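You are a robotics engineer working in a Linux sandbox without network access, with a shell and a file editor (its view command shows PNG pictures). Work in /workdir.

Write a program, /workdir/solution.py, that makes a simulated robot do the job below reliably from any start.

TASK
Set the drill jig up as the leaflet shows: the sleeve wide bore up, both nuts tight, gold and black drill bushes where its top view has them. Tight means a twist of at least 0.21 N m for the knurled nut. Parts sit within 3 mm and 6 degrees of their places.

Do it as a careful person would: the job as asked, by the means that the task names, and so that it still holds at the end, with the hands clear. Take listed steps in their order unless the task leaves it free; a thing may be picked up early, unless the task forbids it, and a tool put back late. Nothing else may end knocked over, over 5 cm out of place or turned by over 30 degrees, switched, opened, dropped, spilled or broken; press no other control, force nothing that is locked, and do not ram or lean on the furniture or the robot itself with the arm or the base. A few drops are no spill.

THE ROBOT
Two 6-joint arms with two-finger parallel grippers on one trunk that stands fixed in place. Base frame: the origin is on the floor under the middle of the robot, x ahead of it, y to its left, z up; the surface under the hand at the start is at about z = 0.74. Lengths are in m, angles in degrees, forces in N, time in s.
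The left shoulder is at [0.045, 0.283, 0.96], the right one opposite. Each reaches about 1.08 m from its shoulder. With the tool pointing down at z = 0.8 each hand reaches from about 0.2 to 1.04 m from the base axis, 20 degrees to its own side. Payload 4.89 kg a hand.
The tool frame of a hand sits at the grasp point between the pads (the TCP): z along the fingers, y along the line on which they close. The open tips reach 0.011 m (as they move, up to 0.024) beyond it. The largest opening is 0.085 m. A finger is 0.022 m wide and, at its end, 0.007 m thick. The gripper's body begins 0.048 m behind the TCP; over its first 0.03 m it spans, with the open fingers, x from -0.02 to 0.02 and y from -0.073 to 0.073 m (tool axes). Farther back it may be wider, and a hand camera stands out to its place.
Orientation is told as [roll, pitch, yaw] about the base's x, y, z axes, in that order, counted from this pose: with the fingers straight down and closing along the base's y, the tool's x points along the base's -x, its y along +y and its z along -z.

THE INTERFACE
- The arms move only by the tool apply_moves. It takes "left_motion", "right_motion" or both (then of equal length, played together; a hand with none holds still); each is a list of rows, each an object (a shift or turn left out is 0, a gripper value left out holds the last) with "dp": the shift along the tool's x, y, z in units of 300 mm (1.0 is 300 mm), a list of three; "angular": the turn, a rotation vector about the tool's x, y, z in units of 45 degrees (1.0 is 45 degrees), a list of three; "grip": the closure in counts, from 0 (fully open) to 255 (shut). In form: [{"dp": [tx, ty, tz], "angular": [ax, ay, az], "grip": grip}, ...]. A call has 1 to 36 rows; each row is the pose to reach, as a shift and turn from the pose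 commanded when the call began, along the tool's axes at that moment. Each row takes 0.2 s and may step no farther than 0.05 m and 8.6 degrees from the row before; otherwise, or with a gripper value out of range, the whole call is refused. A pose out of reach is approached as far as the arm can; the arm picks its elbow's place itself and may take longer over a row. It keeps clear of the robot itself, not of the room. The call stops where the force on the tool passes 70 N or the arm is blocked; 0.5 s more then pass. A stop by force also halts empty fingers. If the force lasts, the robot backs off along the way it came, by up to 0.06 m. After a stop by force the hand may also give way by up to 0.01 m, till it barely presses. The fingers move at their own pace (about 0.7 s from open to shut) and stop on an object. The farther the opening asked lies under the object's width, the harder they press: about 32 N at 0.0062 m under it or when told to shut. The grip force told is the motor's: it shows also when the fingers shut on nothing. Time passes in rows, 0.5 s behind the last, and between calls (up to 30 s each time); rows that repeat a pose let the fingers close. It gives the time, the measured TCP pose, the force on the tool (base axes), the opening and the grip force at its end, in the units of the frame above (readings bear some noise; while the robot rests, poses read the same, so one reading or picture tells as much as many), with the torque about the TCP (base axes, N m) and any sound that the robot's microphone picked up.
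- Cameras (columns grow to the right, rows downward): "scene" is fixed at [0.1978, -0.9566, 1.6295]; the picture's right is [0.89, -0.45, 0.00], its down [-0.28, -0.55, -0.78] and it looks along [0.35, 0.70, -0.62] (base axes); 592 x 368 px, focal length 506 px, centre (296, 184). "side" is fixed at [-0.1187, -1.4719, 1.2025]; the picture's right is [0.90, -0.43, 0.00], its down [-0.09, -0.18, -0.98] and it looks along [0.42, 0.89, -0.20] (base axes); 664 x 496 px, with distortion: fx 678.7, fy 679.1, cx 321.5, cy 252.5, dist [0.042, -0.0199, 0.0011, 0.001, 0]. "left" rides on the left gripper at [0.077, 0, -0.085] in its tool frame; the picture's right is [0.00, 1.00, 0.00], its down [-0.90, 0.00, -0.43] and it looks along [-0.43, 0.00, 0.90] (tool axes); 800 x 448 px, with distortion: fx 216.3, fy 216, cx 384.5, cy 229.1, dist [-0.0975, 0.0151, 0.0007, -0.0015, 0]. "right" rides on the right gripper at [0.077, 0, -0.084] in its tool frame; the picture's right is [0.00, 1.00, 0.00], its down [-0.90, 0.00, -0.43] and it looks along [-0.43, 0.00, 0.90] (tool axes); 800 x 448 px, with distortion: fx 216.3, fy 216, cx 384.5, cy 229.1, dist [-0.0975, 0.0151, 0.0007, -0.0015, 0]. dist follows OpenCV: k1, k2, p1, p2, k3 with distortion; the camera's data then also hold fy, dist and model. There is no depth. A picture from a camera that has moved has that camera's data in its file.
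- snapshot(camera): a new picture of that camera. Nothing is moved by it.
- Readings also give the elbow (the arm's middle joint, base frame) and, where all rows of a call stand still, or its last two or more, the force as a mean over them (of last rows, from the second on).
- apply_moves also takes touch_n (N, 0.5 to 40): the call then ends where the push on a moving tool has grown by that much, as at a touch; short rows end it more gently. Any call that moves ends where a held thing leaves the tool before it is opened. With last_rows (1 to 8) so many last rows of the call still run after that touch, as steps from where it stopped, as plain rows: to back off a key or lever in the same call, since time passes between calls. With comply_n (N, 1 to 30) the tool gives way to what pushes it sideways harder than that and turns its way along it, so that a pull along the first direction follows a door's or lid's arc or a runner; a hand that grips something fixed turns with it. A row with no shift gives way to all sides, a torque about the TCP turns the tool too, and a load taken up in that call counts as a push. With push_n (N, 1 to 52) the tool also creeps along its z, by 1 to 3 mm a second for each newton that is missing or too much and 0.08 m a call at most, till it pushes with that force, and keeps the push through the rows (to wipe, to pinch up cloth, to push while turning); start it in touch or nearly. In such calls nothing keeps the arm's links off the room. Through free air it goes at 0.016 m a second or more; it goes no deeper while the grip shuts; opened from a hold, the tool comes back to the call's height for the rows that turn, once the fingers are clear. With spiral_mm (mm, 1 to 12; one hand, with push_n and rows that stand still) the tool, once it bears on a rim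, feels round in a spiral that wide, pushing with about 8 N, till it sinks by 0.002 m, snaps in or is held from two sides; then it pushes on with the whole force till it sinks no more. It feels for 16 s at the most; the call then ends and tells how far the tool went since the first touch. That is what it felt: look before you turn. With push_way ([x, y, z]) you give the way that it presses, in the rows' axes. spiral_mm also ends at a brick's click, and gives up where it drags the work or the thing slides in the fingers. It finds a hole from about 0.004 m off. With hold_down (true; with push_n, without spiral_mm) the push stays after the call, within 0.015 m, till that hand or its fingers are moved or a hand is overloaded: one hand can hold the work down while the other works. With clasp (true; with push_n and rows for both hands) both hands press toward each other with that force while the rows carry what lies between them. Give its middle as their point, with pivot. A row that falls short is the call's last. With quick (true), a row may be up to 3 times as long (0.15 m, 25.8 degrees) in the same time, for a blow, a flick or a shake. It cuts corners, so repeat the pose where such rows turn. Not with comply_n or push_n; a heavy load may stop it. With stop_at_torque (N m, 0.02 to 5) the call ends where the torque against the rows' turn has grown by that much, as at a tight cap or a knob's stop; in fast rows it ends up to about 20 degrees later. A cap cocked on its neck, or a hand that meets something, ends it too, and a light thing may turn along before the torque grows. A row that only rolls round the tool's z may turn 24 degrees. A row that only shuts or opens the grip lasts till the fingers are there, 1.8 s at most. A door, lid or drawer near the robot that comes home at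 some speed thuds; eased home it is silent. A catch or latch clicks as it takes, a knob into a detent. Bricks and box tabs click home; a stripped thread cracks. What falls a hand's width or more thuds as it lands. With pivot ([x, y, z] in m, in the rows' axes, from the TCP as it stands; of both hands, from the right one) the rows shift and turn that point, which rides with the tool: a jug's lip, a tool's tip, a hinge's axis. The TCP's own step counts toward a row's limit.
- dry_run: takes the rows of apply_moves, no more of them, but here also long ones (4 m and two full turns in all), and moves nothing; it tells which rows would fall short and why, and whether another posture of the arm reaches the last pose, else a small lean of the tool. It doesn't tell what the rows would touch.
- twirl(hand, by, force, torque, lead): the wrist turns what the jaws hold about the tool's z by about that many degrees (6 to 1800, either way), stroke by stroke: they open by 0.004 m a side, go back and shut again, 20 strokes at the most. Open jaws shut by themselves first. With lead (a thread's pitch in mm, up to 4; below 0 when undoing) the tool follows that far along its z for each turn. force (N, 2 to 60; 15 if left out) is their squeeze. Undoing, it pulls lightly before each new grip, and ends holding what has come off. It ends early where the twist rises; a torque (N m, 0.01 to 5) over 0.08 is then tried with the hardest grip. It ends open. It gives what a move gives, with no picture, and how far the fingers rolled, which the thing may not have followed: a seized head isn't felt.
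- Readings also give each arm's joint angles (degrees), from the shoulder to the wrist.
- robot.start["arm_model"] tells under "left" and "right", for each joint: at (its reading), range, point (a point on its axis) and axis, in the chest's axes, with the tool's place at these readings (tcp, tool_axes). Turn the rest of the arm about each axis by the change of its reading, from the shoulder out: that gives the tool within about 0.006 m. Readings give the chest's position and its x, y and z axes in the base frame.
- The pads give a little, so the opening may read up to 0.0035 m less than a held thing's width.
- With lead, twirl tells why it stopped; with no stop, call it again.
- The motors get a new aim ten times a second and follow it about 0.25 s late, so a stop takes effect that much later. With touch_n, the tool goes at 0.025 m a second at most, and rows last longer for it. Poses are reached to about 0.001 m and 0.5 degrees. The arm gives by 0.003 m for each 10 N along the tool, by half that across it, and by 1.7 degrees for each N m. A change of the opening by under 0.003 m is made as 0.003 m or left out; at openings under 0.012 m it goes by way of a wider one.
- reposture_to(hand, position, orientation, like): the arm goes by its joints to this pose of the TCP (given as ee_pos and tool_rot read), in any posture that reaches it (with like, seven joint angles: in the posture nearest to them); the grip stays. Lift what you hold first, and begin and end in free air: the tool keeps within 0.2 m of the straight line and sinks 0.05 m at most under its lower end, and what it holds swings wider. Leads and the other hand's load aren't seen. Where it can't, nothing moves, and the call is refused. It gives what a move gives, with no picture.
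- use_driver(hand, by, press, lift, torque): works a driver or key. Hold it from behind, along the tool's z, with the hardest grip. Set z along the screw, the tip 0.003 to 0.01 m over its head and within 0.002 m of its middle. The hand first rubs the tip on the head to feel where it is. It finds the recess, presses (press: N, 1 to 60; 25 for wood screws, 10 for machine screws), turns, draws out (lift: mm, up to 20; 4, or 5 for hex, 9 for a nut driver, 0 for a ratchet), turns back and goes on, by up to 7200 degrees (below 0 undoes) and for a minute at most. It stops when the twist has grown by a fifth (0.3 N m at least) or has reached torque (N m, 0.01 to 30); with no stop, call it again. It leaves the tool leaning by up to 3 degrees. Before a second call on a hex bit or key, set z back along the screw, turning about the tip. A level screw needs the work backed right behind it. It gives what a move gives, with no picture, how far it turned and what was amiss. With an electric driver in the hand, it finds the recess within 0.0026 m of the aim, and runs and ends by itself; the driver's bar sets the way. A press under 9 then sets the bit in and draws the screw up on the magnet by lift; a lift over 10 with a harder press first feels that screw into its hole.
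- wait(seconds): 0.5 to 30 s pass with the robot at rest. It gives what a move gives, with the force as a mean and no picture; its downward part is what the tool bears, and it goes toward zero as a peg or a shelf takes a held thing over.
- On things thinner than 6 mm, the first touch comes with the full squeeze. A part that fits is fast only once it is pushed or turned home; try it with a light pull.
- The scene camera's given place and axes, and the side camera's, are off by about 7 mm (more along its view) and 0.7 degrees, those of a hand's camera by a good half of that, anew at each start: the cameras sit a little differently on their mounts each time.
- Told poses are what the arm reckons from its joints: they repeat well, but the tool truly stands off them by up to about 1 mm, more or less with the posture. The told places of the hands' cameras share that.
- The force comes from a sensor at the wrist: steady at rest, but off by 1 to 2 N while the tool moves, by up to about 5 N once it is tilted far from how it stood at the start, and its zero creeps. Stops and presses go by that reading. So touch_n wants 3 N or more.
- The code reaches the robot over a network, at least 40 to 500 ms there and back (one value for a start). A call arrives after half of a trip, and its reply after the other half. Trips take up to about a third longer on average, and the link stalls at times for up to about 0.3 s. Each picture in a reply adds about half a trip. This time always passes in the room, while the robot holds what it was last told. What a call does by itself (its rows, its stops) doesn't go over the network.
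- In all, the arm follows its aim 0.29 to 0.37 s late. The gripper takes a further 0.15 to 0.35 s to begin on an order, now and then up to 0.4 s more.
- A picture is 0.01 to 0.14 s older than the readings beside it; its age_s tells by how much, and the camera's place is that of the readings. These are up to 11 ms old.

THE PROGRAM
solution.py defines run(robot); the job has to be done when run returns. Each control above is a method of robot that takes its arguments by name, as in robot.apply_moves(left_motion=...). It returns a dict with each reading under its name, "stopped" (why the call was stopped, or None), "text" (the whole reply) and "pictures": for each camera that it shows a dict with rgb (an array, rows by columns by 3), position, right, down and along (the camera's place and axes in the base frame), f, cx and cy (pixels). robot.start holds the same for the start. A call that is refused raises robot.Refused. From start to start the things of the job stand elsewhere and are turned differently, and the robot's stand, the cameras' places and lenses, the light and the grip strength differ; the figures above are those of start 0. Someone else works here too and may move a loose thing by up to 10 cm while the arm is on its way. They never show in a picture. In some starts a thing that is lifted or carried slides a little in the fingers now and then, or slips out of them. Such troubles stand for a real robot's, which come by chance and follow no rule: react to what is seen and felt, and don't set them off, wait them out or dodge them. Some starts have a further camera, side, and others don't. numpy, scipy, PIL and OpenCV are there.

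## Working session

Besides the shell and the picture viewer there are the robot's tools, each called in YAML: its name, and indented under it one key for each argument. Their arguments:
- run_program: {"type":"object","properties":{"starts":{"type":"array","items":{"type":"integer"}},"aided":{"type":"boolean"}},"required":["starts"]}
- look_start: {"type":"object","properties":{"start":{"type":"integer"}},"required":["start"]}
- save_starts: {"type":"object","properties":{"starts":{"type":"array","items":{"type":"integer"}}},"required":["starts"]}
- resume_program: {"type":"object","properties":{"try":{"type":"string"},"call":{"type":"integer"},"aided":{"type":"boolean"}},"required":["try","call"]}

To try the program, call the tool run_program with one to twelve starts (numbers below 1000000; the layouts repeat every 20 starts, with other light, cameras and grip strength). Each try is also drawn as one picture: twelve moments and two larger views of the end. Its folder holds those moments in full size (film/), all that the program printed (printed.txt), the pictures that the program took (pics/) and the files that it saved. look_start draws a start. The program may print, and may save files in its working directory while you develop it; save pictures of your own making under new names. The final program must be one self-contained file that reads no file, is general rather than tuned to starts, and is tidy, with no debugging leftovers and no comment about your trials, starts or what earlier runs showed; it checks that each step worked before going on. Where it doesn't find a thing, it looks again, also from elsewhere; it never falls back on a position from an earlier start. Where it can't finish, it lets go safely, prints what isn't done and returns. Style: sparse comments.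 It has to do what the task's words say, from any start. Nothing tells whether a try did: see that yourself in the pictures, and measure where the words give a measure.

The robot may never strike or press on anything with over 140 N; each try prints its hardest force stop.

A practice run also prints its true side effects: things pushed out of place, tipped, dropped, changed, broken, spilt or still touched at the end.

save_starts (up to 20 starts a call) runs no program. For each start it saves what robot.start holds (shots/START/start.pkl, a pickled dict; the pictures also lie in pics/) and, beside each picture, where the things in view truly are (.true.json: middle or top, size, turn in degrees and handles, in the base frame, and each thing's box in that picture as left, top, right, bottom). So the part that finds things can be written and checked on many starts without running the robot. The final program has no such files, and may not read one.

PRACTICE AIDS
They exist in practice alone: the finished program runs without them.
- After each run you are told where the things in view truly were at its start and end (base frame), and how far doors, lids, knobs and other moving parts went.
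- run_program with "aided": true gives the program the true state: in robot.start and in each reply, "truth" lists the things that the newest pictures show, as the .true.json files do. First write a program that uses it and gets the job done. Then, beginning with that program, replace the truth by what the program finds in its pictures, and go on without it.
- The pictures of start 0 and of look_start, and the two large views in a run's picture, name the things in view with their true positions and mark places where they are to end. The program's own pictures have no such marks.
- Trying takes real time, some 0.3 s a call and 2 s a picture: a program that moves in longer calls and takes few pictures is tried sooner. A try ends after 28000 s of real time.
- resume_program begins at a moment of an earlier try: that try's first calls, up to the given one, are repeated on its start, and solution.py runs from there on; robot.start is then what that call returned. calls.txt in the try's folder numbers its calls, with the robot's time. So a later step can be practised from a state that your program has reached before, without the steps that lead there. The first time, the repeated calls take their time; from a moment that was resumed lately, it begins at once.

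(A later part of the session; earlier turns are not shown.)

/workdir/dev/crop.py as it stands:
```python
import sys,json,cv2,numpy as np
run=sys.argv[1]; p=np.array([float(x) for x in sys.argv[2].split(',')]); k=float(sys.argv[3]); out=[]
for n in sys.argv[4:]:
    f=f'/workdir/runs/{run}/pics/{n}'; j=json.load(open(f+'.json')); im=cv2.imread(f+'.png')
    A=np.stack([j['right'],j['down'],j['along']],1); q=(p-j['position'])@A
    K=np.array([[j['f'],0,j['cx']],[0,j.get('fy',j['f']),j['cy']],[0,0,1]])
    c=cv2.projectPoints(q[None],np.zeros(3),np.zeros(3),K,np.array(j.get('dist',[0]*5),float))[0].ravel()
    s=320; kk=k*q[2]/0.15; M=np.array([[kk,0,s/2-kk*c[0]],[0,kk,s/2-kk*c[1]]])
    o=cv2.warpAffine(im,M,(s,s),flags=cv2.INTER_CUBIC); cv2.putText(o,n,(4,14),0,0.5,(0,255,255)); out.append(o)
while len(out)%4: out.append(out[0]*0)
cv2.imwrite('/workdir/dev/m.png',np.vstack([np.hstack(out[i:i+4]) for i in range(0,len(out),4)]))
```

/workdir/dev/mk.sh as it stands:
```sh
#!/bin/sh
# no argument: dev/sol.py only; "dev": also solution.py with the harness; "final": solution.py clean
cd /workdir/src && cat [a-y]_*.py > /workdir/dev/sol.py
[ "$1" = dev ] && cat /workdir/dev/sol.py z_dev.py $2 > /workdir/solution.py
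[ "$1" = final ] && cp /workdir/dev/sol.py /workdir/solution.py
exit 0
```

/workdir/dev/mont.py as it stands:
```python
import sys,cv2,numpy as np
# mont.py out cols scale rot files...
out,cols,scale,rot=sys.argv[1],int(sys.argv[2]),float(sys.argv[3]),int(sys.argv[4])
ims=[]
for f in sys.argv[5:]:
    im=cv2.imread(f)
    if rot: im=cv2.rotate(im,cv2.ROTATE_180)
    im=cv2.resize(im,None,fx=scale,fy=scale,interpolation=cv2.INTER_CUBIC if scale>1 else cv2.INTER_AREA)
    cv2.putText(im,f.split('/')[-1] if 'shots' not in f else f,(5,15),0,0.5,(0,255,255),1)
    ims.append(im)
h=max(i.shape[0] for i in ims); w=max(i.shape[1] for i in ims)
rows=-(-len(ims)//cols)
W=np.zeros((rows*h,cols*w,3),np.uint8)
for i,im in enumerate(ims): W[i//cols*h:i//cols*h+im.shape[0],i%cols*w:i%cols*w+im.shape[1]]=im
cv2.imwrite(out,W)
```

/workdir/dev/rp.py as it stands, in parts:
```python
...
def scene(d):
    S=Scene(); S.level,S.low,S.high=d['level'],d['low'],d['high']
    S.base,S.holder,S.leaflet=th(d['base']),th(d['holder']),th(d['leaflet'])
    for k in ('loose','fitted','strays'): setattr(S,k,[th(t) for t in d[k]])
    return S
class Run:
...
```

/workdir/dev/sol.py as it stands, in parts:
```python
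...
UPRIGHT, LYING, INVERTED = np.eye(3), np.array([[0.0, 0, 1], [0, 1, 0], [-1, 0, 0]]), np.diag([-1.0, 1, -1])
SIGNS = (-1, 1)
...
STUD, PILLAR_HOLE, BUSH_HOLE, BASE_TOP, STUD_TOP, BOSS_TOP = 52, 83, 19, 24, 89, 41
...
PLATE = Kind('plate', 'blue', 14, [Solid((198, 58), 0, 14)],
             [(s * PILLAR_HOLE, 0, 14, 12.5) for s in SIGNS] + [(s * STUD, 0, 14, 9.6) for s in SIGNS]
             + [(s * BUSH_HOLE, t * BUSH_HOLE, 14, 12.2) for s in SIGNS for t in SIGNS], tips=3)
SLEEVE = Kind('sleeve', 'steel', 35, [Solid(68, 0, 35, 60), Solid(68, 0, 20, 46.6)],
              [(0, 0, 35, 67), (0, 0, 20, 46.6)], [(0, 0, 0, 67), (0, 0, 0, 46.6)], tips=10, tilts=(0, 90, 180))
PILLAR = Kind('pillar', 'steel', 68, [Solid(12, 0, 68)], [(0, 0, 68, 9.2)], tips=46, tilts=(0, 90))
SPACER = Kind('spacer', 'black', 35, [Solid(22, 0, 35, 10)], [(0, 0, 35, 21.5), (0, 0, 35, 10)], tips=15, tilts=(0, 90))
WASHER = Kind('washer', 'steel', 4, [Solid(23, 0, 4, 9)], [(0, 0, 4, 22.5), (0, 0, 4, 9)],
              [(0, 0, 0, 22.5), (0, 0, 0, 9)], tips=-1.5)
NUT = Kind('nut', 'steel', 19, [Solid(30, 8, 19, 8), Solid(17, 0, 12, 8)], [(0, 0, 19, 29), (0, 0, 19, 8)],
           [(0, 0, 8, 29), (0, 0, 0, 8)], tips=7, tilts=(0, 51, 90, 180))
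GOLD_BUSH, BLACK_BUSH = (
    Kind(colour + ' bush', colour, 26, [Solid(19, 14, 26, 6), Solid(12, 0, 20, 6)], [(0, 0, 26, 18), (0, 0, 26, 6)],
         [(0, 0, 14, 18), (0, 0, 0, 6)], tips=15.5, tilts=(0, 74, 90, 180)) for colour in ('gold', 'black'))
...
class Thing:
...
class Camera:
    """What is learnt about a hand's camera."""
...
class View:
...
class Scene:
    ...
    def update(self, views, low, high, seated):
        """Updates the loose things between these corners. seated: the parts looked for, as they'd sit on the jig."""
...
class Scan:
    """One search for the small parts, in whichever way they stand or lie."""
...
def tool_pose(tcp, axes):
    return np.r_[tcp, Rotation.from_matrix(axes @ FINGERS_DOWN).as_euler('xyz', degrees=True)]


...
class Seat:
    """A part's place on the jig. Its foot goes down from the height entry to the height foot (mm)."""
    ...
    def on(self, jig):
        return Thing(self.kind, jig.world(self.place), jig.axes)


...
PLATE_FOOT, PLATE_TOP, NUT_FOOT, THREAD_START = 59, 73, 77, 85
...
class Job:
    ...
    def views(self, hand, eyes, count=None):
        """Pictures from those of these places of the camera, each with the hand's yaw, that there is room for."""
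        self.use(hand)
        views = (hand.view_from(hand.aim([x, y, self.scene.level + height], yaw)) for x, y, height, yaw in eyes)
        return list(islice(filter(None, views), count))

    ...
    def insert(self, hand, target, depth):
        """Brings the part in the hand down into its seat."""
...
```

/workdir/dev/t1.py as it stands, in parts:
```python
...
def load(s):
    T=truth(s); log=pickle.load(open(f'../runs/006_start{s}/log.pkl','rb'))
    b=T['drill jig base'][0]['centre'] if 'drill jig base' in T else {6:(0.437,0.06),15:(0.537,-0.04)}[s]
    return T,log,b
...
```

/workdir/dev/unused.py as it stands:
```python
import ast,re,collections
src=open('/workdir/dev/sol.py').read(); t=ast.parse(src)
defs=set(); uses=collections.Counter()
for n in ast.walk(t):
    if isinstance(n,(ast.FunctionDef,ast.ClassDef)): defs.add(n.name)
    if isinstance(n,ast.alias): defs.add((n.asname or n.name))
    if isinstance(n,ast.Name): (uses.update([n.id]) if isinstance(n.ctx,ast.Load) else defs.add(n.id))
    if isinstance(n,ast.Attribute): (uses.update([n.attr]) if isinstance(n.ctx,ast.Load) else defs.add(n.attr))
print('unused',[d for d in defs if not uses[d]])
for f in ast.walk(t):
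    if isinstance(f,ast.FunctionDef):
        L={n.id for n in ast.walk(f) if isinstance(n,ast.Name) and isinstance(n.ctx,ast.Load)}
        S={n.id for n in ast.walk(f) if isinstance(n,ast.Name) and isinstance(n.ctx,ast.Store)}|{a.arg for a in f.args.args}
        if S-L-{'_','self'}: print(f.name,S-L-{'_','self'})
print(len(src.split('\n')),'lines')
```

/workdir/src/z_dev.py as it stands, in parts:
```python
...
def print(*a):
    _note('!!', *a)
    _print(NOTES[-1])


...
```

run_program:
  starts: [419,3,8]
  aided: true

```text
start 419: the program ran to its end; ended at 769 s after 340 calls; force stops 0; side effects: none; picture: runs/028_start419/film.png
truly, at the start (base frame, m): undrilled steel sleeve middle [0.372, 0.343, 0.757], turned -125.0 degrees; jig plate middle [0.552, 0.511, 0.747], turned -175.0 degrees; guide pillar middle [0.616, -0.141, 0.779], turned -84.0 degrees; spacer middle [0.567, 0.336, 0.757], turned -146.0 degrees; thick washer middle [0.626, -0.222, 0.77], turned -84.0 degrees; guide pillar middle [0.621, -0.18, 0.779], turned -84.0 degrees; spacer middle [0.646, 0.323, 0.757], turned -91.0 degrees; thick washer middle [0.631, -0.262, 0.77], turned -84.0 degrees; drill bush middle [0.538, -0.073, 0.753], turned 42.0 degrees; drill bush middle [0.676, 0.017, 0.753], turned 57.0 degrees; drill bush middle [0.486, 0.113, 0.753], turned 68.0 degrees; drill bush middle [0.417, -0.045, 0.753], turned 13.0 degrees; knurled nut middle [0.695, -0.222, 0.75], turned 152.0 degrees; knurled nut middle [0.447, 0.052, 0.75], turned -174.0 degrees; jig parts holder middle [0.601, -0.203, 0.754], turned -84.0 degrees; drill jig base middle [0.587, 0.11, 0.784], turned -90.0 degrees
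truly, at the end (base frame, m): undrilled steel sleeve middle [0.372, 0.343, 0.757], turned -125.0 degrees; jig plate middle [0.552, 0.511, 0.747], turned -175.0 degrees; guide pillar middle [0.587, 0.027, 0.782], turned -84.0 degrees; spacer middle [0.567, 0.336, 0.757], turned -146.0 degrees; thick washer middle [0.647, -0.195, 0.772], turned 21.0 degrees; guide pillar middle [0.587, 0.193, 0.782], turned -83.0 degrees; spacer middle [0.646, 0.323, 0.757], turned -91.0 degrees; thick washer middle [0.587, 0.058, 0.766], turned -146.0 degrees; drill bush middle [0.538, -0.073, 0.753], turned 42.0 degrees; drill bush middle [0.676, 0.017, 0.753], turned 57.0 degrees; drill bush middle [0.486, 0.113, 0.753], turned 68.0 degrees; drill bush middle [0.417, -0.045, 0.753], turned 13.0 degrees; knurled nut middle [0.695, -0.222, 0.75], turned 152.0 degrees; knurled nut middle [0.447, 0.052, 0.75], turned -174.0 degrees
#151 358s !! trouble the fingers did not close on the washer
#226 527s !! trouble the fingers did not get round the washer
#340 769s end

start 3: the program ran to its end; ended at 654 s after 355 calls; force stops 0; side effects: none; picture: runs/028_start3/film.png
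truly, at the start (base frame, m): undrilled steel sleeve middle [0.477, 0.191, 0.757], turned 163.0 degrees; jig plate middle [0.58, 0.365, 0.747], turned -56.0 degrees; guide pillar middle [0.554, -0.22, 0.779], turned -97.0 degrees; spacer middle [0.633, -0.048, 0.757], turned -31.0 degrees; thick washer middle [0.545, -0.301, 0.77], turned -97.0 degrees; guide pillar middle [0.549, -0.259, 0.779], turned -97.0 degrees; spacer middle [0.329, 0.235, 0.757], turned -150.0 degrees; thick washer middle [0.54, -0.341, 0.77], turned -97.0 degrees; drill bush middle [0.588, -0.033, 0.753], turned 86.0 degrees; drill bush middle [0.429, -0.196, 0.753], turned 61.0 degrees; drill bush middle [0.403, -0.244, 0.753], turned 156.0 degrees; drill bush middle [0.452, -0.138, 0.753], turned -40.0 degrees; knurled nut middle [0.303, 0.085, 0.75], turned 100.0 degrees; knurled nut middle [0.414, -0.396, 0.75], turned -98.0 degrees; jig parts holder middle [0.524, -0.277, 0.754], turned -97.0 degrees; drill jig base middle [0.487, 0.01, 0.784], turned -90.0 degrees
truly, at the end (base frame, m): undrilled steel sleeve middle [0.477, 0.191, 0.757], turned 163.0 degrees; jig plate middle [0.58, 0.365, 0.747], turned -56.0 degrees; guide pillar middle [0.487, -0.073, 0.782], turned -97.0 degrees; spacer middle [0.633, -0.048, 0.757], turned -31.0 degrees; thick washer middle [0.54, -0.317, 0.772], turned 93.0 degrees; guide pillar middle [0.487, 0.093, 0.782], turned -97.0 degrees; spacer middle [0.329, 0.235, 0.757], turned -150.0 degrees; thick washer middle [0.487, -0.042, 0.766], turned -29.0 degrees; drill bush middle [0.588, -0.033, 0.753], turned 86.0 degrees; drill bush middle [0.429, -0.196, 0.753], turned 61.0 degrees; drill bush middle [0.403, -0.244, 0.753], turned 156.0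 degrees; drill bush middle [0.452, -0.138, 0.753], turned -40.0 degrees; knurled nut middle [0.303, 0.085, 0.75], turned 100.0 degrees; knurled nut middle [0.414, -0.396, 0.75], turned -98.0 degrees
#154 297s !! trouble the washer slipped from the fingers
#355 654s end

start 8: the program ran to its end; ended at 759 s after 334 calls; force stops 0; side effects: none; picture: runs/028_start8/film.png
truly, at the start (base frame, m): undrilled steel sleeve middle [0.521, 0.071, 0.757], turned -108.0 degrees; jig plate middle [0.602, 0.366, 0.747], turned -99.0 degrees; guide pillar middle [0.692, -0.25, 0.779], turned -90.0 degrees; spacer middle [0.745, 0.041, 0.757], turned -51.0 degrees; thick washer middle [0.693, -0.332, 0.77], turned -90.0 degrees; guide pillar middle [0.692, -0.29, 0.779], turned -90.0 degrees; spacer middle [0.48, 0.374, 0.757], turned 1.0 degrees; thick washer middle [0.693, -0.372, 0.77], turned -90.0 degrees; drill bush middle [0.874, -0.36, 0.753], turned -16.0 degrees; drill bush middle [0.767, -0.039, 0.753], turned -69.0 degrees; drill bush middle [0.545, -0.178, 0.753], turned 64.0 degrees; drill bush middle [0.762, -0.132, 0.753], turned -94.0 degrees; knurled nut middle [0.456, -0.067, 0.75], turned -55.0 degrees; knurled nut middle [0.536, -0.336, 0.75], turned -154.0 degrees; jig parts holder middle [0.67, -0.31, 0.754], turned -90.0 degrees; drill jig base middle [0.637, -0.04, 0.784], turned -90.0 degrees
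truly, at the end (base frame, m): 
#195 454s !! trouble the fingers did not get round the washer
#208 483s !! trouble the fingers did not get round the washer
#222 514s !! trouble the fingers did not get round the washer
#237 546s !! trouble the fingers did not get round the washer
#334 758s end
```

```bash
cd /workdir && cp dev/final_v2.py solution.py; for r in runs/028_*; do echo == $r; grep -v "sighted\|update . [0-9.]*s $" $r/notes.txt | cut -c1-190 | tail -n +10; done
```

```text
== runs/028_start3
#114 218s STAND True
#135 255s update 3 4.7s washer [0.349, -0.197, 0.751] t90 q0.62
#135 255s CASE 1 q0.62 err[0.6, -1.1, -0.7] tilt90/90 [348.6, -197.1, 751.3]
#145 283s update 3 1.1s washer [0.348, -0.183, 0.742] t0 q0.99
#145 283s CASE 2 q0.99 err[0.0, -0.4, -0.2] tilt0/180 [348.0, -183.4, 741.8]
#153 297s PICKED 782.3 [-0.5, -0.0, 22.4] 20.0
#154 297s !! trouble the washer slipped from the fingers
#164 310s update 3 1.3s washer [0.347, -0.184, 0.742] t0 q0.99
#164 310s CASE 3 q0.99 err[-0.1, -0.9, -0.2] tilt0/180 [346.9, -183.9, 741.8]
#173 324s PICKED 782.7 [0.1, -0.0, 22.4] 23.0
#183 341s CASE 4 q0.99 err[-0.3, -1.1, -0.2] tilt0/180 [539.7, -342.1, 769.8]
#183 341s STAND True
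#204 378s update 3 2.5s washer [0.645, -0.375, 0.751] t90 q0.74
#204 378s CASE 5 q0.74 err[0.9, -0.9, -0.7] tilt90/90 [644.9, -374.9, 751.3]
#214 404s update 3 0.5s washer [0.642, -0.389, 0.742] t0 q0.98
#214 404s CASE 6 q0.98 err[0.4, -0.6, -0.2] tilt0/0 [642.4, -388.6, 741.8]
#223 418s PICKED 782.3 [0.2, 0.0, 22.3] 23.0
#234 434s CASE 7 q0.99 err[0.2, -0.7, -0.2] tilt0/0 [545.2, -302.7, 769.8]
#234 434s STAND True
#256 472s update 3 2.3s washer [0.687, -0.215, 0.751] t90 q0.68
#256 472s CASE 8 q0.68 err[0.9, -0.5, 0.3] tilt90/90 [686.9, -215.5, 751.3]
#266 497s update 3 0.4s washer [0.684, -0.203, 0.742] t0 q0.98
#266 497s CASE 9 q0.98 err[0.4, -0.6, -0.2] tilt0/0 [684.4, -202.6, 741.8]
#274 509s PICKED 782.0 [-0.6, -0.0, 22.6] 23.0
#285 527s CASE 10 q0.99 err[0.2, -0.3, -0.2] tilt0/0 [540.2, -341.3, 769.8]
#285 527s STAND True
#306 561s update 3 5.4s washer [0.522, -0.318, 0.771] t74 q0.27
#306 561s CASE 11 q0.27 err[2.9, -1.4, 0.5] tilt74/90 [521.9, -318.4, 771.5]
#316 588s update 3 1.0s washer [0.507, -0.316, 0.762] t0 q0.97
#316 588s CASE 12 q0.97 err[0.5, -0.9, -0.2] tilt0/180 [506.5, -315.9, 761.8]
#323 600s PICKED 802.2 [0.5, -0.0, 22.1] 23.0
#334 616s CASE 13 q0.99 err[0.1, -0.7, -0.2] tilt0/180 [545.1, -302.7, 769.8]
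#334 616s STAND True
#355 654s end
== runs/028_start419
#115 271s STAND True
#135 312s update 3 3.2s washer [0.632, -0.245, 0.771] t90 q0.68
#135 312s CASE 1 q0.68 err[0.0, -0.4, -0.9] tilt90/90 [632.0, -245.4, 771.1]
#145 341s update 3 3.4s washer [0.63, -0.237, 0.766] t22 q0.92
#145 341s CASE 2 q0.92 err[-0.4, -0.8, -0.1] tilt22/24 [629.6, -236.8, 765.9]
#151 358s !! trouble the fingers did not close on the washer
#160 374s update 3 3.9s holder [0.618, -0.199, 0.75] t0 q0.00; washer [0.631, -0.236, 0.77] t89 q0.41
#160 374s CASE 3 q0.41 err[-0.3, 0.1, -0.9] tilt89/90 [630.7, -235.9, 770.1]
#170 402s update 3 1.1s washer [0.618, -0.238, 0.762] t0 q0.97
#170 402s CASE 4 q0.97 err[-0.2, -1.0, -0.4] tilt0/180 [617.8, -238.0, 761.6]
#179 421s PICKED 802.5 [-0.5, 0.0, 21.8] 23.0
#190 441s CASE 5 q1.00 err[0.1, -0.6, -0.4] tilt0/180 [647.1, -259.6, 769.6]
#190 441s STAND True
#210 482s update 3 3.2s washer [0.647, -0.236, 0.771] t90 q0.74
#210 482s CASE 6 q0.74 err[-0.3, -0.8, -0.9] tilt90/90 [646.7, -235.8, 771.1]
#220 511s update 3 3.4s washer [0.647, -0.244, 0.765] t23 q0.91
#220 511s CASE 7 q0.91 err[0.0, -1.2, -1.8] tilt23/155 [647.0, -244.2, 765.2]
#220 511s PLAN washer q0.91 err[0.0, -1.2, -1.8] tilt23/155 right [-3.6, 0.0, 21.5] [0.0, 16.7, -79.4] [0.0, 40.0, -30.0] table t0
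#226 527s !! trouble the fingers did not get round the washer
#235 542s CASE 8 q0.88 err[-0.2, -0.8, -0.8] tilt23/155 [646.8, -243.8, 765.2]
#235 542s PLAN washer q0.88 err[-0.2, -0.8, -0.8] tilt23/155 right [3.6, 0.0, 21.5] [0.0, -16.7, 101.3] [-0.0, -40.0, 30.0] table t0
#241 560s PICKED 806.8 [3.2, 0.0, 21.7] 23.0
#252 580s CASE 9 q1.00 err[-0.5, -1.4, -0.4] tilt0/180 [461.5, -150.4, 741.6]
#260 596s PICKED 782.5 [0.9, -0.0, 22.0] 23.0
#271 616s update 2 0.8s holder [0.626, -0.198, 0.75] t0 q0.00
#271 616s CASE 10 q1.00 err[0.3, -0.4, -0.4] tilt0/180 [653.3, -256.4, 769.6]
#271 616s STAND True
#293 659s update 3 4.3s washer [0.454, -0.1, 0.751] t90 q0.71
#293 659s CASE 11 q0.71 err[-0.6, -1.5, -0.9] tilt90/90 [454.4, -100.5, 751.1]
#303 689s update 3 3.1s washer [0.445, -0.11, 0.742] t0 q0.99
#303 689s CASE 12 q0.99 err[-0.6, -1.1, -0.4] tilt0/0 [445.4, -110.1, 741.6]
#311 706s PICKED 781.8 [-0.1, 0.0, 22.1] 23.0
#322 726s CASE 13 q0.99 err[-0.9, -0.2, -0.4] tilt0/0 [652.1, -217.2, 769.6]
#322 726s STAND True
#340 769s end
== runs/028_start8
#113 263s STAND True
#133 305s update 3 2.6s washer [0.668, -0.35, 0.772] t90 q0.68
#133 305s CASE 1 q0.68 err[0.9, -0.0, -0.5] tilt90/90 [667.9, -350.0, 771.5]
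#143 334s update 3 0.7s washer [0.664, -0.363, 0.762] t0 q0.95
#143 334s CASE 2 q0.95 err[0.0, 0.5, 0.0] tilt0/180 [664.0, -362.5, 762.0]
#150 349s PICKED 802.5 [-0.3, 0.0, 22.0] 23.0
#161 369s CASE 3 q0.98 err[-0.5, -0.5, 0.0] tilt0/180 [692.5, -372.5, 770.0]
#161 369s STAND True
#179 408s update 3 2.5s washer [0.695, -0.354, 0.772] t90 q0.48
#179 408s CASE 4 q0.48 err[0.1, 0.4, -0.3] tilt90/90 [695.1, -353.6, 771.7]
#189 438s update 3 2.7s washer [0.696, -0.344, 0.766] t26 q0.91
#189 438s CASE 5 q0.91 err[0.3, -0.1, -0.8] tilt26/26 [696.3, -344.1, 766.2]
#189 438s PLAN washer q0.91 err[0.3, -0.1, -0.8] tilt26/26 right [3.6, 0.0, 21.5] [-0.0, -14.1, -89.5] [0.0, -40.0, -30.0] table t0
#195 454s !! trouble the fingers did not get round the washer
#204 470s CASE 6 q0.90 err[0.5, -0.1, -1.2] tilt25/26 [696.5, -344.1, 765.8]
#204 470s PLAN washer q0.90 err[0.5, -0.1, -1.2] tilt25/26 right [-3.6, 0.0, 21.5] [0.0, 14.7, 88.8] [0.0, 40.0, 30.0] table t0
#208 483s !! trouble the fingers did not get round the washer
#217 500s CASE 7 q0.90 err[0.5, 0.8, -1.2] tilt25/26 [696.5, -344.2, 765.8]
#217 500s PLAN washer q0.90 err[0.5, 0.8, -1.2] tilt25/26 right [-3.6, 0.0, 21.5] [-0.0, 15.1, 87.3] [0.0, 40.0, 30.0] table t0
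#222 514s !! trouble the fingers did not get round the washer
#231 530s CASE 8 q0.90 err[0.7, 0.7, -1.2] tilt25/26 [696.7, -344.3, 765.8]
#231 530s PLAN washer q0.90 err[0.7, 0.7, -1.2] tilt25/26 right [3.6, 0.0, 21.5] [0.0, -15.1, -92.3] [0.0, -40.0, -30.0] table t0
#237 546s !! trouble the fingers did not get round the washer
#246 562s CASE 9 q0.91 err[0.4, 0.7, -1.2] tilt25/25 [696.4, -344.3, 765.8]
#246 562s PLAN washer q0.91 err[0.4, 0.7, -1.2] tilt25/25 right [-7.0, 0.0, 23.0] [0.0, 25.4, -89.0] [0.0, 0.0, -30.0] table t0
#255 584s PICKED 808.6 [-6.2, 0.0, 22.7] 23.0
#266 605s CASE 10 q0.97 err[0.2, 0.0, 0.0] tilt0/0 [571.2, -480.0, 742.0]
#274 620s PICKED 783.4 [-0.4, -0.0, 22.0] 22.0
#285 641s CASE 11 q0.98 err[-0.1, -0.0, 0.0] tilt0/0 [692.9, -332.0, 770.0]
#285 641s STAND True
#305 683s update 3 2.6s washer [0.694, -0.352, 0.772] t90 q0.65
#305 683s CASE 12 q0.65 err[-0.1, 0.1, 0.5] tilt90/90 [693.9, -351.9, 771.5]
#315 712s update 3 3.1s washer [0.692, -0.358, 0.766] t21 q0.90
#315 712s CASE 13 q0.90 err[0.5, 0.4, -0.3] tilt21/157 [692.5, -357.6, 765.7]
#315 712s PLAN washer q0.90 err[0.5, 0.4, -0.3] tilt21/157 right [3.6, 0.0, 21.5] [-0.0, -18.9, 89.1] [0.0, -40.0, 45.0] table t0
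#323 733s PICKED 807.6 [3.2, -0.0, 21.1] 23.0
#334 758s end
```

```bash
cd /workdir/dev && python3 crop.py 023_start419 0.552,0.511,0.754 0.9 186_left 188_left 190_left 199_left 201_left 203_left 205_left 208_left; sed -n 165,195p ../runs/023_start419/calls.txt | tr '\n' ';'; python3 - <<'E'
import json,numpy as np,sys
sys.path.insert(0,'/workdir/dev')
from sol import *
M=np.array([[0,1,0],[-0.9036,0,-0.4283],[-0.4283,0,0.9036]])
for n in '186 188 190 199 201 203 205 208'.split():
    j=json.load(open(f'/workdir/runs/023_start419/pics/{n}_left.json')); A=np.stack([j['right'],j['down'],j['along']],1)@M
    print(n,np.round(tool_pose(j['position']-A@[0.077,0,-0.085],A),3))
E
```

```text
165 372.2 s apply_moves;166 374.3 s apply_moves;167 374.6 s snapshot;168 377.3 s apply_moves;169 377.6 s snapshot;170 381.4 s apply_moves;171 381.7 s snapshot;172 384.4 s apply_moves;173 384.8 s snapshot;174 387.5 s apply_moves;175 387.9 s snapshot;176 389.5 s apply_moves;177 390.8 s apply_moves;178 394.4 s apply_moves;179 396.9 s apply_moves;180 398.8 s apply_moves;181 400.4 s apply_moves;182 404.7 s apply_moves;183 405.1 s snapshot;184 406.7 s apply_moves;185 408.0 s apply_moves;186 409.3 s apply_moves;187 415.0 s apply_moves;188 416.6 s apply_moves;189 418.7 s apply_moves;190 419.0 s snapshot;191 420.5 s apply_moves;192 424.4 s apply_moves;193 428.4 s apply_moves;194 428.6 s snapshot;195 431.4 s apply_moves;186 [ 0.593  0.441  0.854 -0.139 -0.044 -0.343]
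188 [ 0.593  0.581  0.854  0.089 -0.246  0.149]
190 [ 0.552  0.51   0.806 -0.091 -0.141  5.133]
199 [ 0.553  0.592  0.854 -0.332 -0.142 29.932]
201 [ 0.624  0.471  0.853  0.24  -0.123 30.079]
203 [  0.617   0.496   0.854   0.075  -0.234 -30.031]
205 [  0.547   0.375   0.854   0.067  -0.216 -30.022]
208 [ 0.546  0.457  0.806 -0.078  0.012  0.293]
```

View /workdir/dev/m.png

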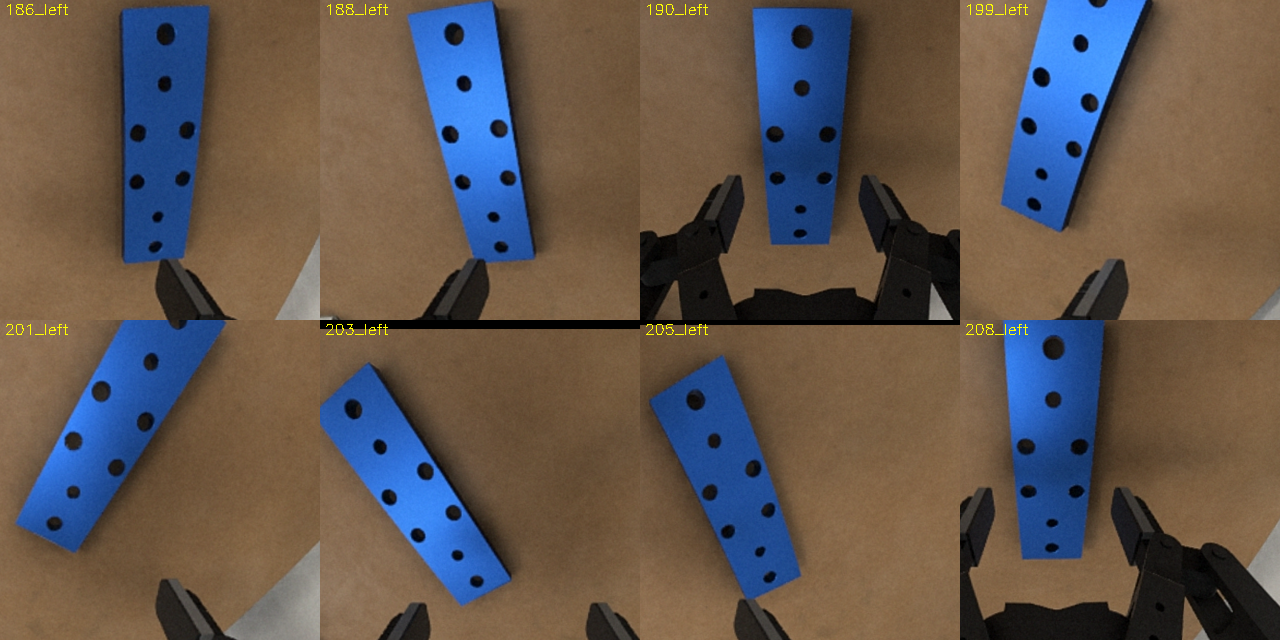

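```bash
cd /workdir/dev && ./mk.sh && cat > t24.py <<'E'
from rp import *
import json
R=Run('028_start419')
n=sorted(R.views)[22]; D=R.views[n]['scene']
cams={}
for k,v in R.views.items():
    c=Camera(); c.lens=v['lens']; c.casts=list(v['casts']); cams[v['side']]=c
def fresh():
    S=scene(D); S.loose=[p for p in S.loose if p.kind in (NUT,GOLD_BUSH,BLACK_BUSH)]
    J=Job.__new__(Job)
    seats=[Seat(SLEEVE, 0, 0, BASE_TOP, BOSS_TOP)]+[Seat(PILLAR, s * PILLAR_HOLE, 0, 8, BASE_TOP) for s in SIGNS]+[Seat(SPACER, s * STUD, 0, BASE_TOP, STUD_TOP) for s in SIGNS]+[Seat(PLATE, 0, 0, PLATE_FOOT, STUD_TOP)]+[Seat(WASHER, -STUD, 0, PLATE_TOP, STUD_TOP)]
    S.fitted=[s.on(S.base) for s in seats]
    return S,[Seat(WASHER, STUD, 0, PLATE_TOP, STUD_TOP).on(S.base)]
def view(name,S,width=0.085):
    f='/workdir/runs/023_start419/pics/'+name; j=json.load(open(f+'.json')); j['rgb']=cv2.imread(f+'.png')[...,::-1]
    A=np.stack([j['right'],j['down'],j['along']],1)@np.array([[0,1,0],[-0.9036,0,-0.4283],[-0.4283,0,0.9036]])
    return View(j,cams[name.split('_')[1]],(j['position']-A@[0.077,0,-0.085],A),width,S)
old=Scan.run
def run(s,*a):
    f=old(s,*a); print('   found',[(t.kind.name,np.round(t.centre,3).tolist(),round(t.tilt),round(float(t.quality),2)) for t in f if t.kind is WASHER]); return f
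Scan.run=run
names=sorted(os.path.basename(f)[:-4] for f in glob.glob('/workdir/runs/023_start419/pics/*.png'))
for a,b,p in [(264,266,(0.631,-0.262)),(274,291,None),(296,300,(0.631,-0.262)),(313,330,None),(335,339,(0.631,-0.262)),(351,368,None),(371,377,(0.8,0.55)),(437,453,None),(475,491,None),(518,534,None)]:
    S,seated=fresh(); w=Thing(WASHER,[0.631,-0.262,0.77],UPRIGHT); w.lost=p is None; S.loose.append(w)
    vs=[view(n,S) for n in names if a<=int(n[:3])<=b]
    lo,hi=(S.low,S.high) if p is None else (np.array(p)-0.12,np.array(p)+0.12)
    S.update(vs,lo,hi,seated)
    print(a,len(vs),w.lost,np.round(w.centre,3),round(w.tilt),round(w.quality,2))
E
python3 t24.py
```

```text
   found [('washer', [0.622, -0.263, 0.771], 90, 0.8)]
264 2 False [ 0.622 -0.263  0.771] 90 0.8
   found [('washer', [0.637, -0.264, 0.771], 90, 0.62)]
274 8 False [ 0.637 -0.264  0.771] 90 0.62
   found [('washer', [0.636, -0.263, 0.771], 90, 0.8)]
296 3 False [ 0.636 -0.263  0.771] 90 0.8
   found [('washer', [0.636, -0.264, 0.771], 90, 0.76)]
313 8 False [ 0.636 -0.264  0.771] 90 0.76
   found [('washer', [0.636, -0.263, 0.771], 90, 0.7)]
335 3 False [ 0.636 -0.263  0.771] 90 0.7
   found [('washer', [0.915, 0.511, 0.745], 20, 0.63), ('washer', [0.637, -0.264, 0.771], 88, 0.64)]
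351 8 False [ 0.637 -0.264  0.771] 88 0.64
   found [('washer', [0.892, 0.586, 0.751], 90, 0.41)]
371 4 False [ 0.631 -0.262  0.77 ] 0 0.0
   found [('washer', [0.915, 0.512, 0.745], 20, 0.66), ('washer', [0.637, -0.264, 0.771], 88, 0.63)]
437 8 False [ 0.637 -0.264  0.771] 88 0.63
   found [('washer', [0.637, -0.264, 0.771], 90, 0.33)]
475 8 False [ 0.637 -0.264  0.771] 90 0.33
   found [('washer', [0.637, -0.264, 0.771], 90, 0.65)]
518 8 False [ 0.637 -0.264  0.771] 90 0.65
```

```bash
cd /workdir && dev/mk.sh final && cp solution.py dev/final_v3.py && awk 'length>120' solution.py; python3 dev/unused.py; python3 -c "import solution"; cd dev; cat chk.py; python3 chk.py 023_start412,0.637,-0.04 023_start413,0.687,0.11 023_start414,0.487,0.01 023_start416,0.587,0.11
```

```text
unused ['_', '__init__']
1762 lines
import sys,glob,json,cv2,numpy as np,os
def proj(j,P):
    A=np.stack([j['right'],j['down'],j['along']],1); q=(P-j['position'])@A; x,y=q[...,0]/q[...,2],q[...,1]/q[...,2]
    k1,k2,p1,p2,k3=j['dist']; r=x*x+y*y; k=1+k1*r+k2*r*r
    return np.stack([x*k*j['f']+j['cx'],y*k*j['fy']+j['cy']],-1).astype(np.float32)
def top(f,j,c,z,w,h,s=0.0008):
    u,v=np.meshgrid(np.arange(w)-w/2,np.arange(h)-h/2)
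    P=np.stack([c[0]-v*s,c[1]-u*s,0*u+z],-1)
    return cv2.remap(cv2.imread(f),proj(j,P),None,cv2.INTER_CUBIC)
rows=[]
for a in sys.argv[1:]:
    run,x,y=a.split(','); c=np.array([float(x),float(y)])
    fs=sorted([f for f in glob.glob(f'/workdir/runs/{run}/pics/*.png') if not os.path.basename(f).startswith('000')],key=lambda f:int(os.path.basename(f).split('_')[0]))
    js=[json.load(open(f[:-3]+'json')) for f in fs]
    lf=[i for i,j in enumerate(js) if j['along'][0]>0.6 and j['position'][2]>0.9][0]
    im=cv2.imread(fs[lf])[::-1,::-1]; leaf=cv2.resize(im[60:360,130:700],(380,200),interpolation=cv2.INTER_AREA)
    near=[i for i,j in enumerate(js) if i>lf and np.linalg.norm(j['position'][:2]-c)<0.13 and j['position'][2]<0.95]
    def blue(i):
        t=top(fs[i],js[i],c,0.81,60,40).astype(float); return np.mean(t[...,0]>t[...,2]+50)
    def dark(i): return np.mean(top(fs[i],js[i],c,0.795,90,90).max(-1)<45)
    def ring(i):
        t=top(fs[i],js[i],c,0.799,90,90).astype(float); u,v=np.meshgrid(*[np.arange(90)-45]*2); m=abs(np.hypot(u,v)-36)<3
        return np.mean((t[...,1]<t[...,2]+12)[m]&(t.max(-1)>50)[m])
    op=sorted([i for i in near if blue(i)<0.05 and ring(i)>0.6],key=lambda i:np.linalg.norm(js[i]['position'][:2]-c)+dark(i))[:2]
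    sl=[top(fs[i],js[i],c,0.795,200,200,0.0005) for i in op]; sl+=[np.zeros((200,200,3),np.uint8)]*(2-len(sl))
    row=np.hstack([leaf,*sl,top(fs[-1],js[-1],c,0.825,330,200,0.0007)]).copy(); cv2.putText(row,run,(385,14),0,0.5,(0,255,255),1); rows.append(row)
cv2.imwrite('m.png',np.vstack(rows))
```

View /workdir/dev/m.png

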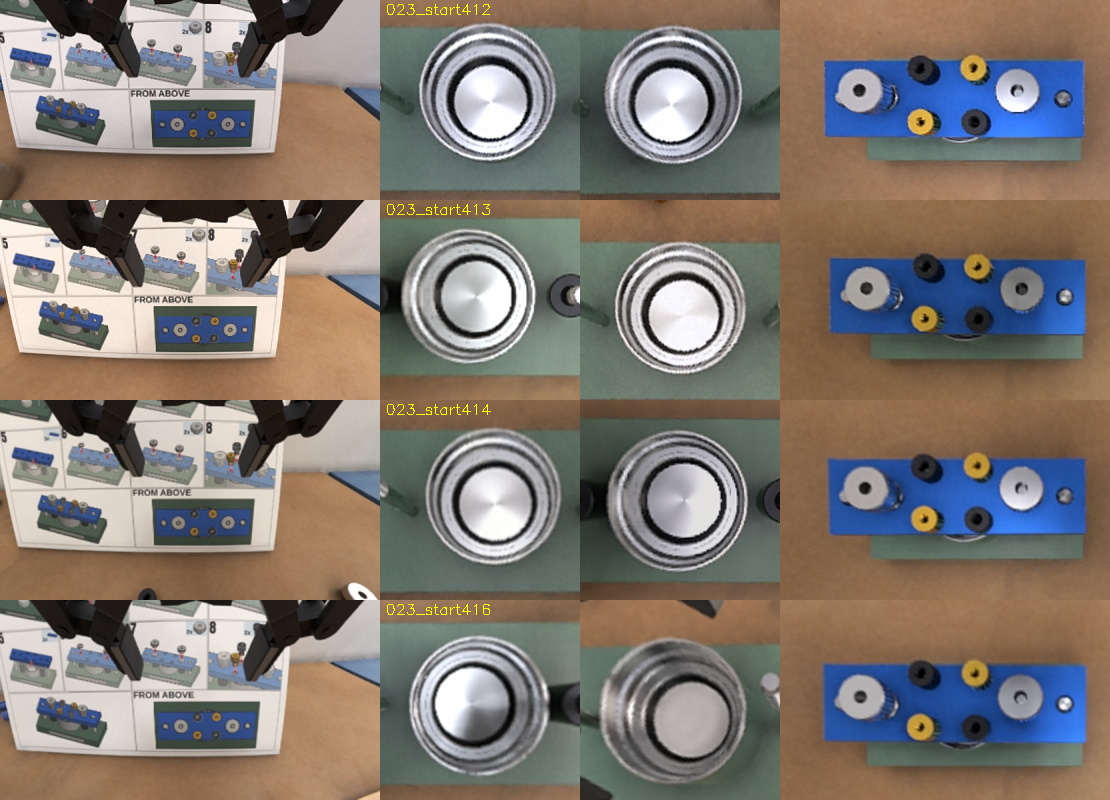

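run_program:
  starts: [519,516,506,502,508]

```text
start 519: the program ran to its end; ended at 1124 s after 399 calls; force stops 0; side effects: none; picture: runs/029_start519/film.png
truly, at the start (base frame, m): undrilled steel sleeve middle [0.372, 0.343, 0.757], turned -125.0 degrees; jig plate middle [0.553, 0.51, 0.747], turned -175.0 degrees; guide pillar middle [0.616, -0.141, 0.779], turned -84.0 degrees; spacer middle [0.567, 0.335, 0.757], turned -146.0 degrees; thick washer middle [0.626, -0.222, 0.77], turned -84.0 degrees; guide pillar middle [0.621, -0.181, 0.779], turned -84.0 degrees; spacer middle [0.646, 0.322, 0.757], turned -91.0 degrees; thick washer middle [0.631, -0.262, 0.77], turned -84.0 degrees; drill bush middle [0.538, -0.073, 0.753], turned 42.0 degrees; drill bush middle [0.676, 0.017, 0.753], turned 57.0 degrees; drill bush middle [0.486, 0.113, 0.753], turned 68.0 degrees; drill bush middle [0.417, -0.045, 0.753], turned 13.0 degrees; knurled nut middle [0.695, -0.222, 0.75], turned 152.0 degrees; knurled nut middle [0.447, 0.052, 0.75], turned -174.0 degrees; jig parts holder middle [0.6, -0.203, 0.754], turned -84.0 degrees; drill jig base middle [0.587, 0.11, 0.784], turned -90.0 degrees
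truly, at the end (base frame, m): undrilled steel sleeve middle [0.587, 0.11, 0.781], turned -125.0 degrees; jig plate middle [0.586, 0.111, 0.806], turned -90.0 degrees; guide pillar middle [0.587, 0.027, 0.782], turned -83.0 degrees; spacer middle [0.587, 0.161, 0.781], turned -175.0 degrees; thick washer middle [0.586, 0.057, 0.815], turned -157.0 degrees; guide pillar middle [0.587, 0.193, 0.782], turned -83.0 degrees; spacer middle [0.586, 0.057, 0.781], turned -122.0 degrees; thick washer middle [0.587, 0.162, 0.815], turned -158.0 degrees; drill bush middle [0.605, 0.091, 0.812], turned 42.0 degrees; drill bush middle [0.567, 0.129, 0.812], turned 102.0 degrees; drill bush middle [0.567, 0.092, 0.812], turned 54.0 degrees; drill bush middle [0.605, 0.129, 0.812], turned -2.0 degrees; knurled nut middle [0.587, 0.162, 0.826], turned 136.0 degrees; knurled nut middle [0.587, 0.058, 0.826], turned 157.0 degrees
The nut took a twist of 0.38 N m.
The nut took a twist of 0.33 N m.
The nut took a twist of 0.39 N m.

start 516: the program ran to its end; ended at 1084 s after 420 calls; force stops 0; side effects: none; picture: runs/029_start516/film.png
truly, at the start (base frame, m): undrilled steel sleeve middle [0.473, -0.073, 0.757], turned -146.0 degrees; jig plate middle [0.545, 0.354, 0.747], turned -161.0 degrees; guide pillar middle [0.642, -0.1, 0.779], turned -90.0 degrees; spacer middle [0.693, 0.209, 0.757], turned 28.0 degrees; thick washer middle [0.643, -0.182, 0.77], turned -90.0 degrees; guide pillar middle [0.642, -0.14, 0.779], turned -90.0 degrees; spacer middle [0.477, 0.243, 0.757], turned 162.0 degrees; thick washer middle [0.643, -0.222, 0.77], turned -90.0 degrees; drill bush middle [0.556, -0.083, 0.753], turned 9.0 degrees; drill bush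 middle [0.676, 0.008, 0.753], turned 94.0 degrees; drill bush middle [0.409, 0.152, 0.753], turned -153.0 degrees; drill bush middle [0.678, 0.047, 0.753], turned 169.0 degrees; knurled nut middle [0.433, -0.208, 0.75], turned 69.0 degrees; knurled nut middle [0.532, -0.169, 0.75], turned -103.0 degrees; jig parts holder middle [0.62, -0.16, 0.754], turned -90.0 degrees; leaflet middle [0.885, 0.152, 0.873], turned -101.0 degrees
truly, at the end (base frame, m): undrilled steel sleeve middle [0.587, 0.11, 0.781], turned -146.0 degrees; jig plate middle [0.587, 0.111, 0.806], turned -90.0 degrees; guide pillar middle [0.587, 0.027, 0.782], turned -90.0 degrees; spacer middle [0.587, 0.058, 0.781], turned -2.0 degrees; thick washer middle [0.587, 0.058, 0.815], turned -165.0 degrees; guide pillar middle [0.587, 0.193, 0.782], turned -90.0 degrees; thick washer middle [0.588, 0.163, 0.815], turned -166.0 degrees; drill bush middle [0.606, 0.091, 0.812], turned 55.0 degrees; drill bush middle [0.568, 0.129, 0.812], turned 139.0 degrees; drill bush middle [0.606, 0.129, 0.812], turned -169.0 degrees; drill bush middle [0.568, 0.092, 0.812], turned 109.0 degrees; knurled nut middle [0.587, 0.162, 0.826], turned 52.0 degrees; knurled nut middle [0.587, 0.058, 0.826], turned -131.0 degrees
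The nut took a twist of 0.36 N m.
The nut took a twist of 0.33 N m.
The nut took a twist of 0.34 N m.

start 506: the program ran to its end; ended at 1135 s after 462 calls; force stops 0; side effects: none; picture: runs/029_start506/film.png
truly, at the start (base frame, m): undrilled steel sleeve middle [0.305, 0.216, 0.757], turned -83.0 degrees; jig plate middle [0.473, 0.458, 0.747], turned 34.0 degrees; guide pillar middle [0.537, -0.092, 0.779], turned -76.0 degrees; spacer middle [0.529, 0.207, 0.757], turned 82.0 degrees; thick washer middle [0.557, -0.172, 0.77], turned -76.0 degrees; guide pillar middle [0.546, -0.131, 0.779], turned -76.0 degrees; spacer middle [0.288, 0.11, 0.757], turned 71.0 degrees; thick washer middle [0.567, -0.211, 0.77], turned -76.0 degrees; drill bush middle [0.336, -0.064, 0.753], turned 143.0 degrees; drill bush middle [0.537, -0.025, 0.753], turned 5.0 degrees; drill bush middle [0.536, 0.07, 0.753], turned 129.0 degrees; drill bush middle [0.282, 0.024, 0.753], turned 81.0 degrees; knurled nut middle [0.399, -0.214, 0.75], turned -69.0 degrees; knurled nut middle [0.341, -0.176, 0.75], turned -87.0 degrees; leaflet middle [0.724, -0.019, 0.873], turned -87.0 degrees; jig parts holder middle [0.529, -0.156, 0.754], turned -76.0 degrees
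truly, at the end (base frame, m): undrilled steel sleeve middle [0.437, 0.06, 0.781], turned -83.0 degrees; jig plate middle [0.437, 0.061, 0.806], turned 90.0 degrees; guide pillar middle [0.437, -0.023, 0.782], turned -77.0 degrees; spacer middle [0.437, 0.112, 0.781], turned 53.0 degrees; thick washer middle [0.437, 0.008, 0.815], turned -17.0 degrees; guide pillar middle [0.437, 0.143, 0.782], turned -77.0 degrees; spacer middle [0.437, 0.008, 0.781], turned 40.0 degrees; thick washer middle [0.437, 0.111, 0.815], turned -17.0 degrees; drill bush middle [0.456, 0.042, 0.812], turned 144.0 degrees; drill bush middle [0.418, 0.08, 0.812], turned 34.0 degrees; drill bush middle [0.418, 0.042, 0.812], turned 100.0 degrees; drill bush middle [0.456, 0.08, 0.812], turned 67.0 degrees; knurled nut middle [0.437, 0.112, 0.826], turned -86.0 degrees; knurled nut middle [0.437, 0.008, 0.826], turned -114.0 degrees
The nut took a twist of 0.24 N m.
The nut took a twist of 0.27 N m.
The nut took a twist of 0.32 N m.

start 502: the program ran to its end; ended at 1211 s after 413 calls; force stops 0; side effects: none; picture: runs/029_start502/film.png
truly, at the start (base frame, m): undrilled steel sleeve middle [0.341, 0.293, 0.757], turned 110.0 degrees; jig plate middle [0.573, 0.369, 0.747], turned 153.0 degrees; guide pillar middle [0.504, -0.203, 0.779], turned -123.0 degrees; spacer middle [0.451, 0.168, 0.757], turned -40.0 degrees; thick washer middle [0.461, -0.272, 0.77], turned -123.0 degrees; guide pillar middle [0.483, -0.236, 0.779], turned -123.0 degrees; spacer middle [0.33, 0.096, 0.757], turned 88.0 degrees; thick washer middle [0.439, -0.306, 0.77], turned -123.0 degrees; drill bush middle [0.647, -0.077, 0.753], turned -139.0 degrees; drill bush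 middle [0.678, -0.262, 0.753], turned 136.0 degrees; drill bush middle [0.649, 0.008, 0.753], turned -49.0 degrees; drill bush middle [0.357, -0.05, 0.753], turned 32.0 degrees; knurled nut middle [0.382, -0.003, 0.75], turned 168.0 degrees; knurled nut middle [0.355, -0.421, 0.75], turned -146.0 degrees; jig parts holder middle [0.453, -0.241, 0.754], turned -123.0 degrees; drill jig base middle [0.487, 0.01, 0.784], turned -90.0 degrees
truly, at the end (base frame, m): undrilled steel sleeve middle [0.487, 0.01, 0.781], turned 109.0 degrees; jig plate middle [0.486, 0.01, 0.806], turned 89.0 degrees; guide pillar middle [0.486, -0.073, 0.782], turned -124.0 degrees; spacer middle [0.488, 0.062, 0.781], turned -70.0 degrees; thick washer middle [0.488, -0.042, 0.815], turned -169.0 degrees; guide pillar middle [0.487, 0.093, 0.782], turned -123.0 degrees; spacer middle [0.487, -0.042, 0.781], turned 118.0 degrees; thick washer middle [0.487, 0.062, 0.815], turned -169.0 degrees; drill bush middle [0.468, 0.029, 0.812], turned -139.0 degrees; drill bush middle [0.505, -0.01, 0.812], turned 139.0 degrees; drill bush middle [0.506, 0.028, 0.812], turned -63.0 degrees; drill bush middle [0.468, -0.009, 0.812], turned 32.0 degrees; knurled nut middle [0.487, -0.042, 0.826], turned 140.0 degrees; knurled nut middle [0.487, 0.062, 0.826], turned -163.0 degrees
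The nut took a twist of 0.34 N m.
The nut took a twist of 0.34 N m.
The nut took a twist of 0.33 N m.

start 508: the program ran to its end; ended at 1071 s after 394 calls; force stops 0; side effects: none; picture: runs/029_start508/film.png
truly, at the start (base frame, m): undrilled steel sleeve middle [0.521, 0.071, 0.757], turned -108.0 degrees; jig plate middle [0.602, 0.366, 0.747], turned -99.0 degrees; guide pillar middle [0.692, -0.25, 0.779], turned -90.0 degrees; spacer middle [0.745, 0.041, 0.757], turned -51.0 degrees; thick washer middle [0.693, -0.332, 0.77], turned -90.0 degrees; guide pillar middle [0.692, -0.29, 0.779], turned -90.0 degrees; spacer middle [0.48, 0.374, 0.757], turned 1.0 degrees; thick washer middle [0.693, -0.372, 0.77], turned -90.0 degrees; drill bush middle [0.874, -0.36, 0.753], turned -16.0 degrees; drill bush middle [0.767, -0.039, 0.753], turned -69.0 degrees; drill bush middle [0.545, -0.178, 0.753], turned 64.0 degrees; drill bush middle [0.762, -0.132, 0.753], turned -94.0 degrees; knurled nut middle [0.456, -0.067, 0.75], turned -55.0 degrees; knurled nut middle [0.536, -0.336, 0.75], turned -154.0 degrees; drill jig base middle [0.637, -0.04, 0.784], turned -90.0 degrees; jig parts holder middle [0.67, -0.31, 0.754], turned -90.0 degrees
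truly, at the end (base frame, m): undrilled steel sleeve middle [0.637, -0.04, 0.781], turned -108.0 degrees; jig plate middle [0.637, -0.041, 0.806], turned -90.0 degrees; guide pillar middle [0.637, -0.124, 0.782], turned -91.0 degrees; spacer middle [0.637, -0.092, 0.781], turned -21.0 degrees; thick washer middle [0.637, -0.093, 0.815], turned -165.0 degrees; guide pillar middle [0.637, 0.042, 0.782], turned -89.0 degrees; spacer middle [0.637, 0.012, 0.781], turned 31.0 degrees; thick washer middle [0.637, 0.012, 0.815], turned -15.0 degrees; drill bush middle [0.656, -0.06, 0.812], turned -16.0 degrees; drill bush middle [0.618, -0.022, 0.812], turned -68.0 degrees; drill bush middle [0.618, -0.06, 0.812], turned 64.0 degrees; drill bush middle [0.656, -0.022, 0.812], turned -109.0 degrees; knurled nut middle [0.637, -0.092, 0.826], turned -81.0 degrees; knurled nut middle [0.637, 0.012, 0.826], turned -172.0 degrees
The nut took a twist of 0.37 N m.
The nut took a twist of 0.33 N m.
The nut took a twist of 0.39 N m.
```

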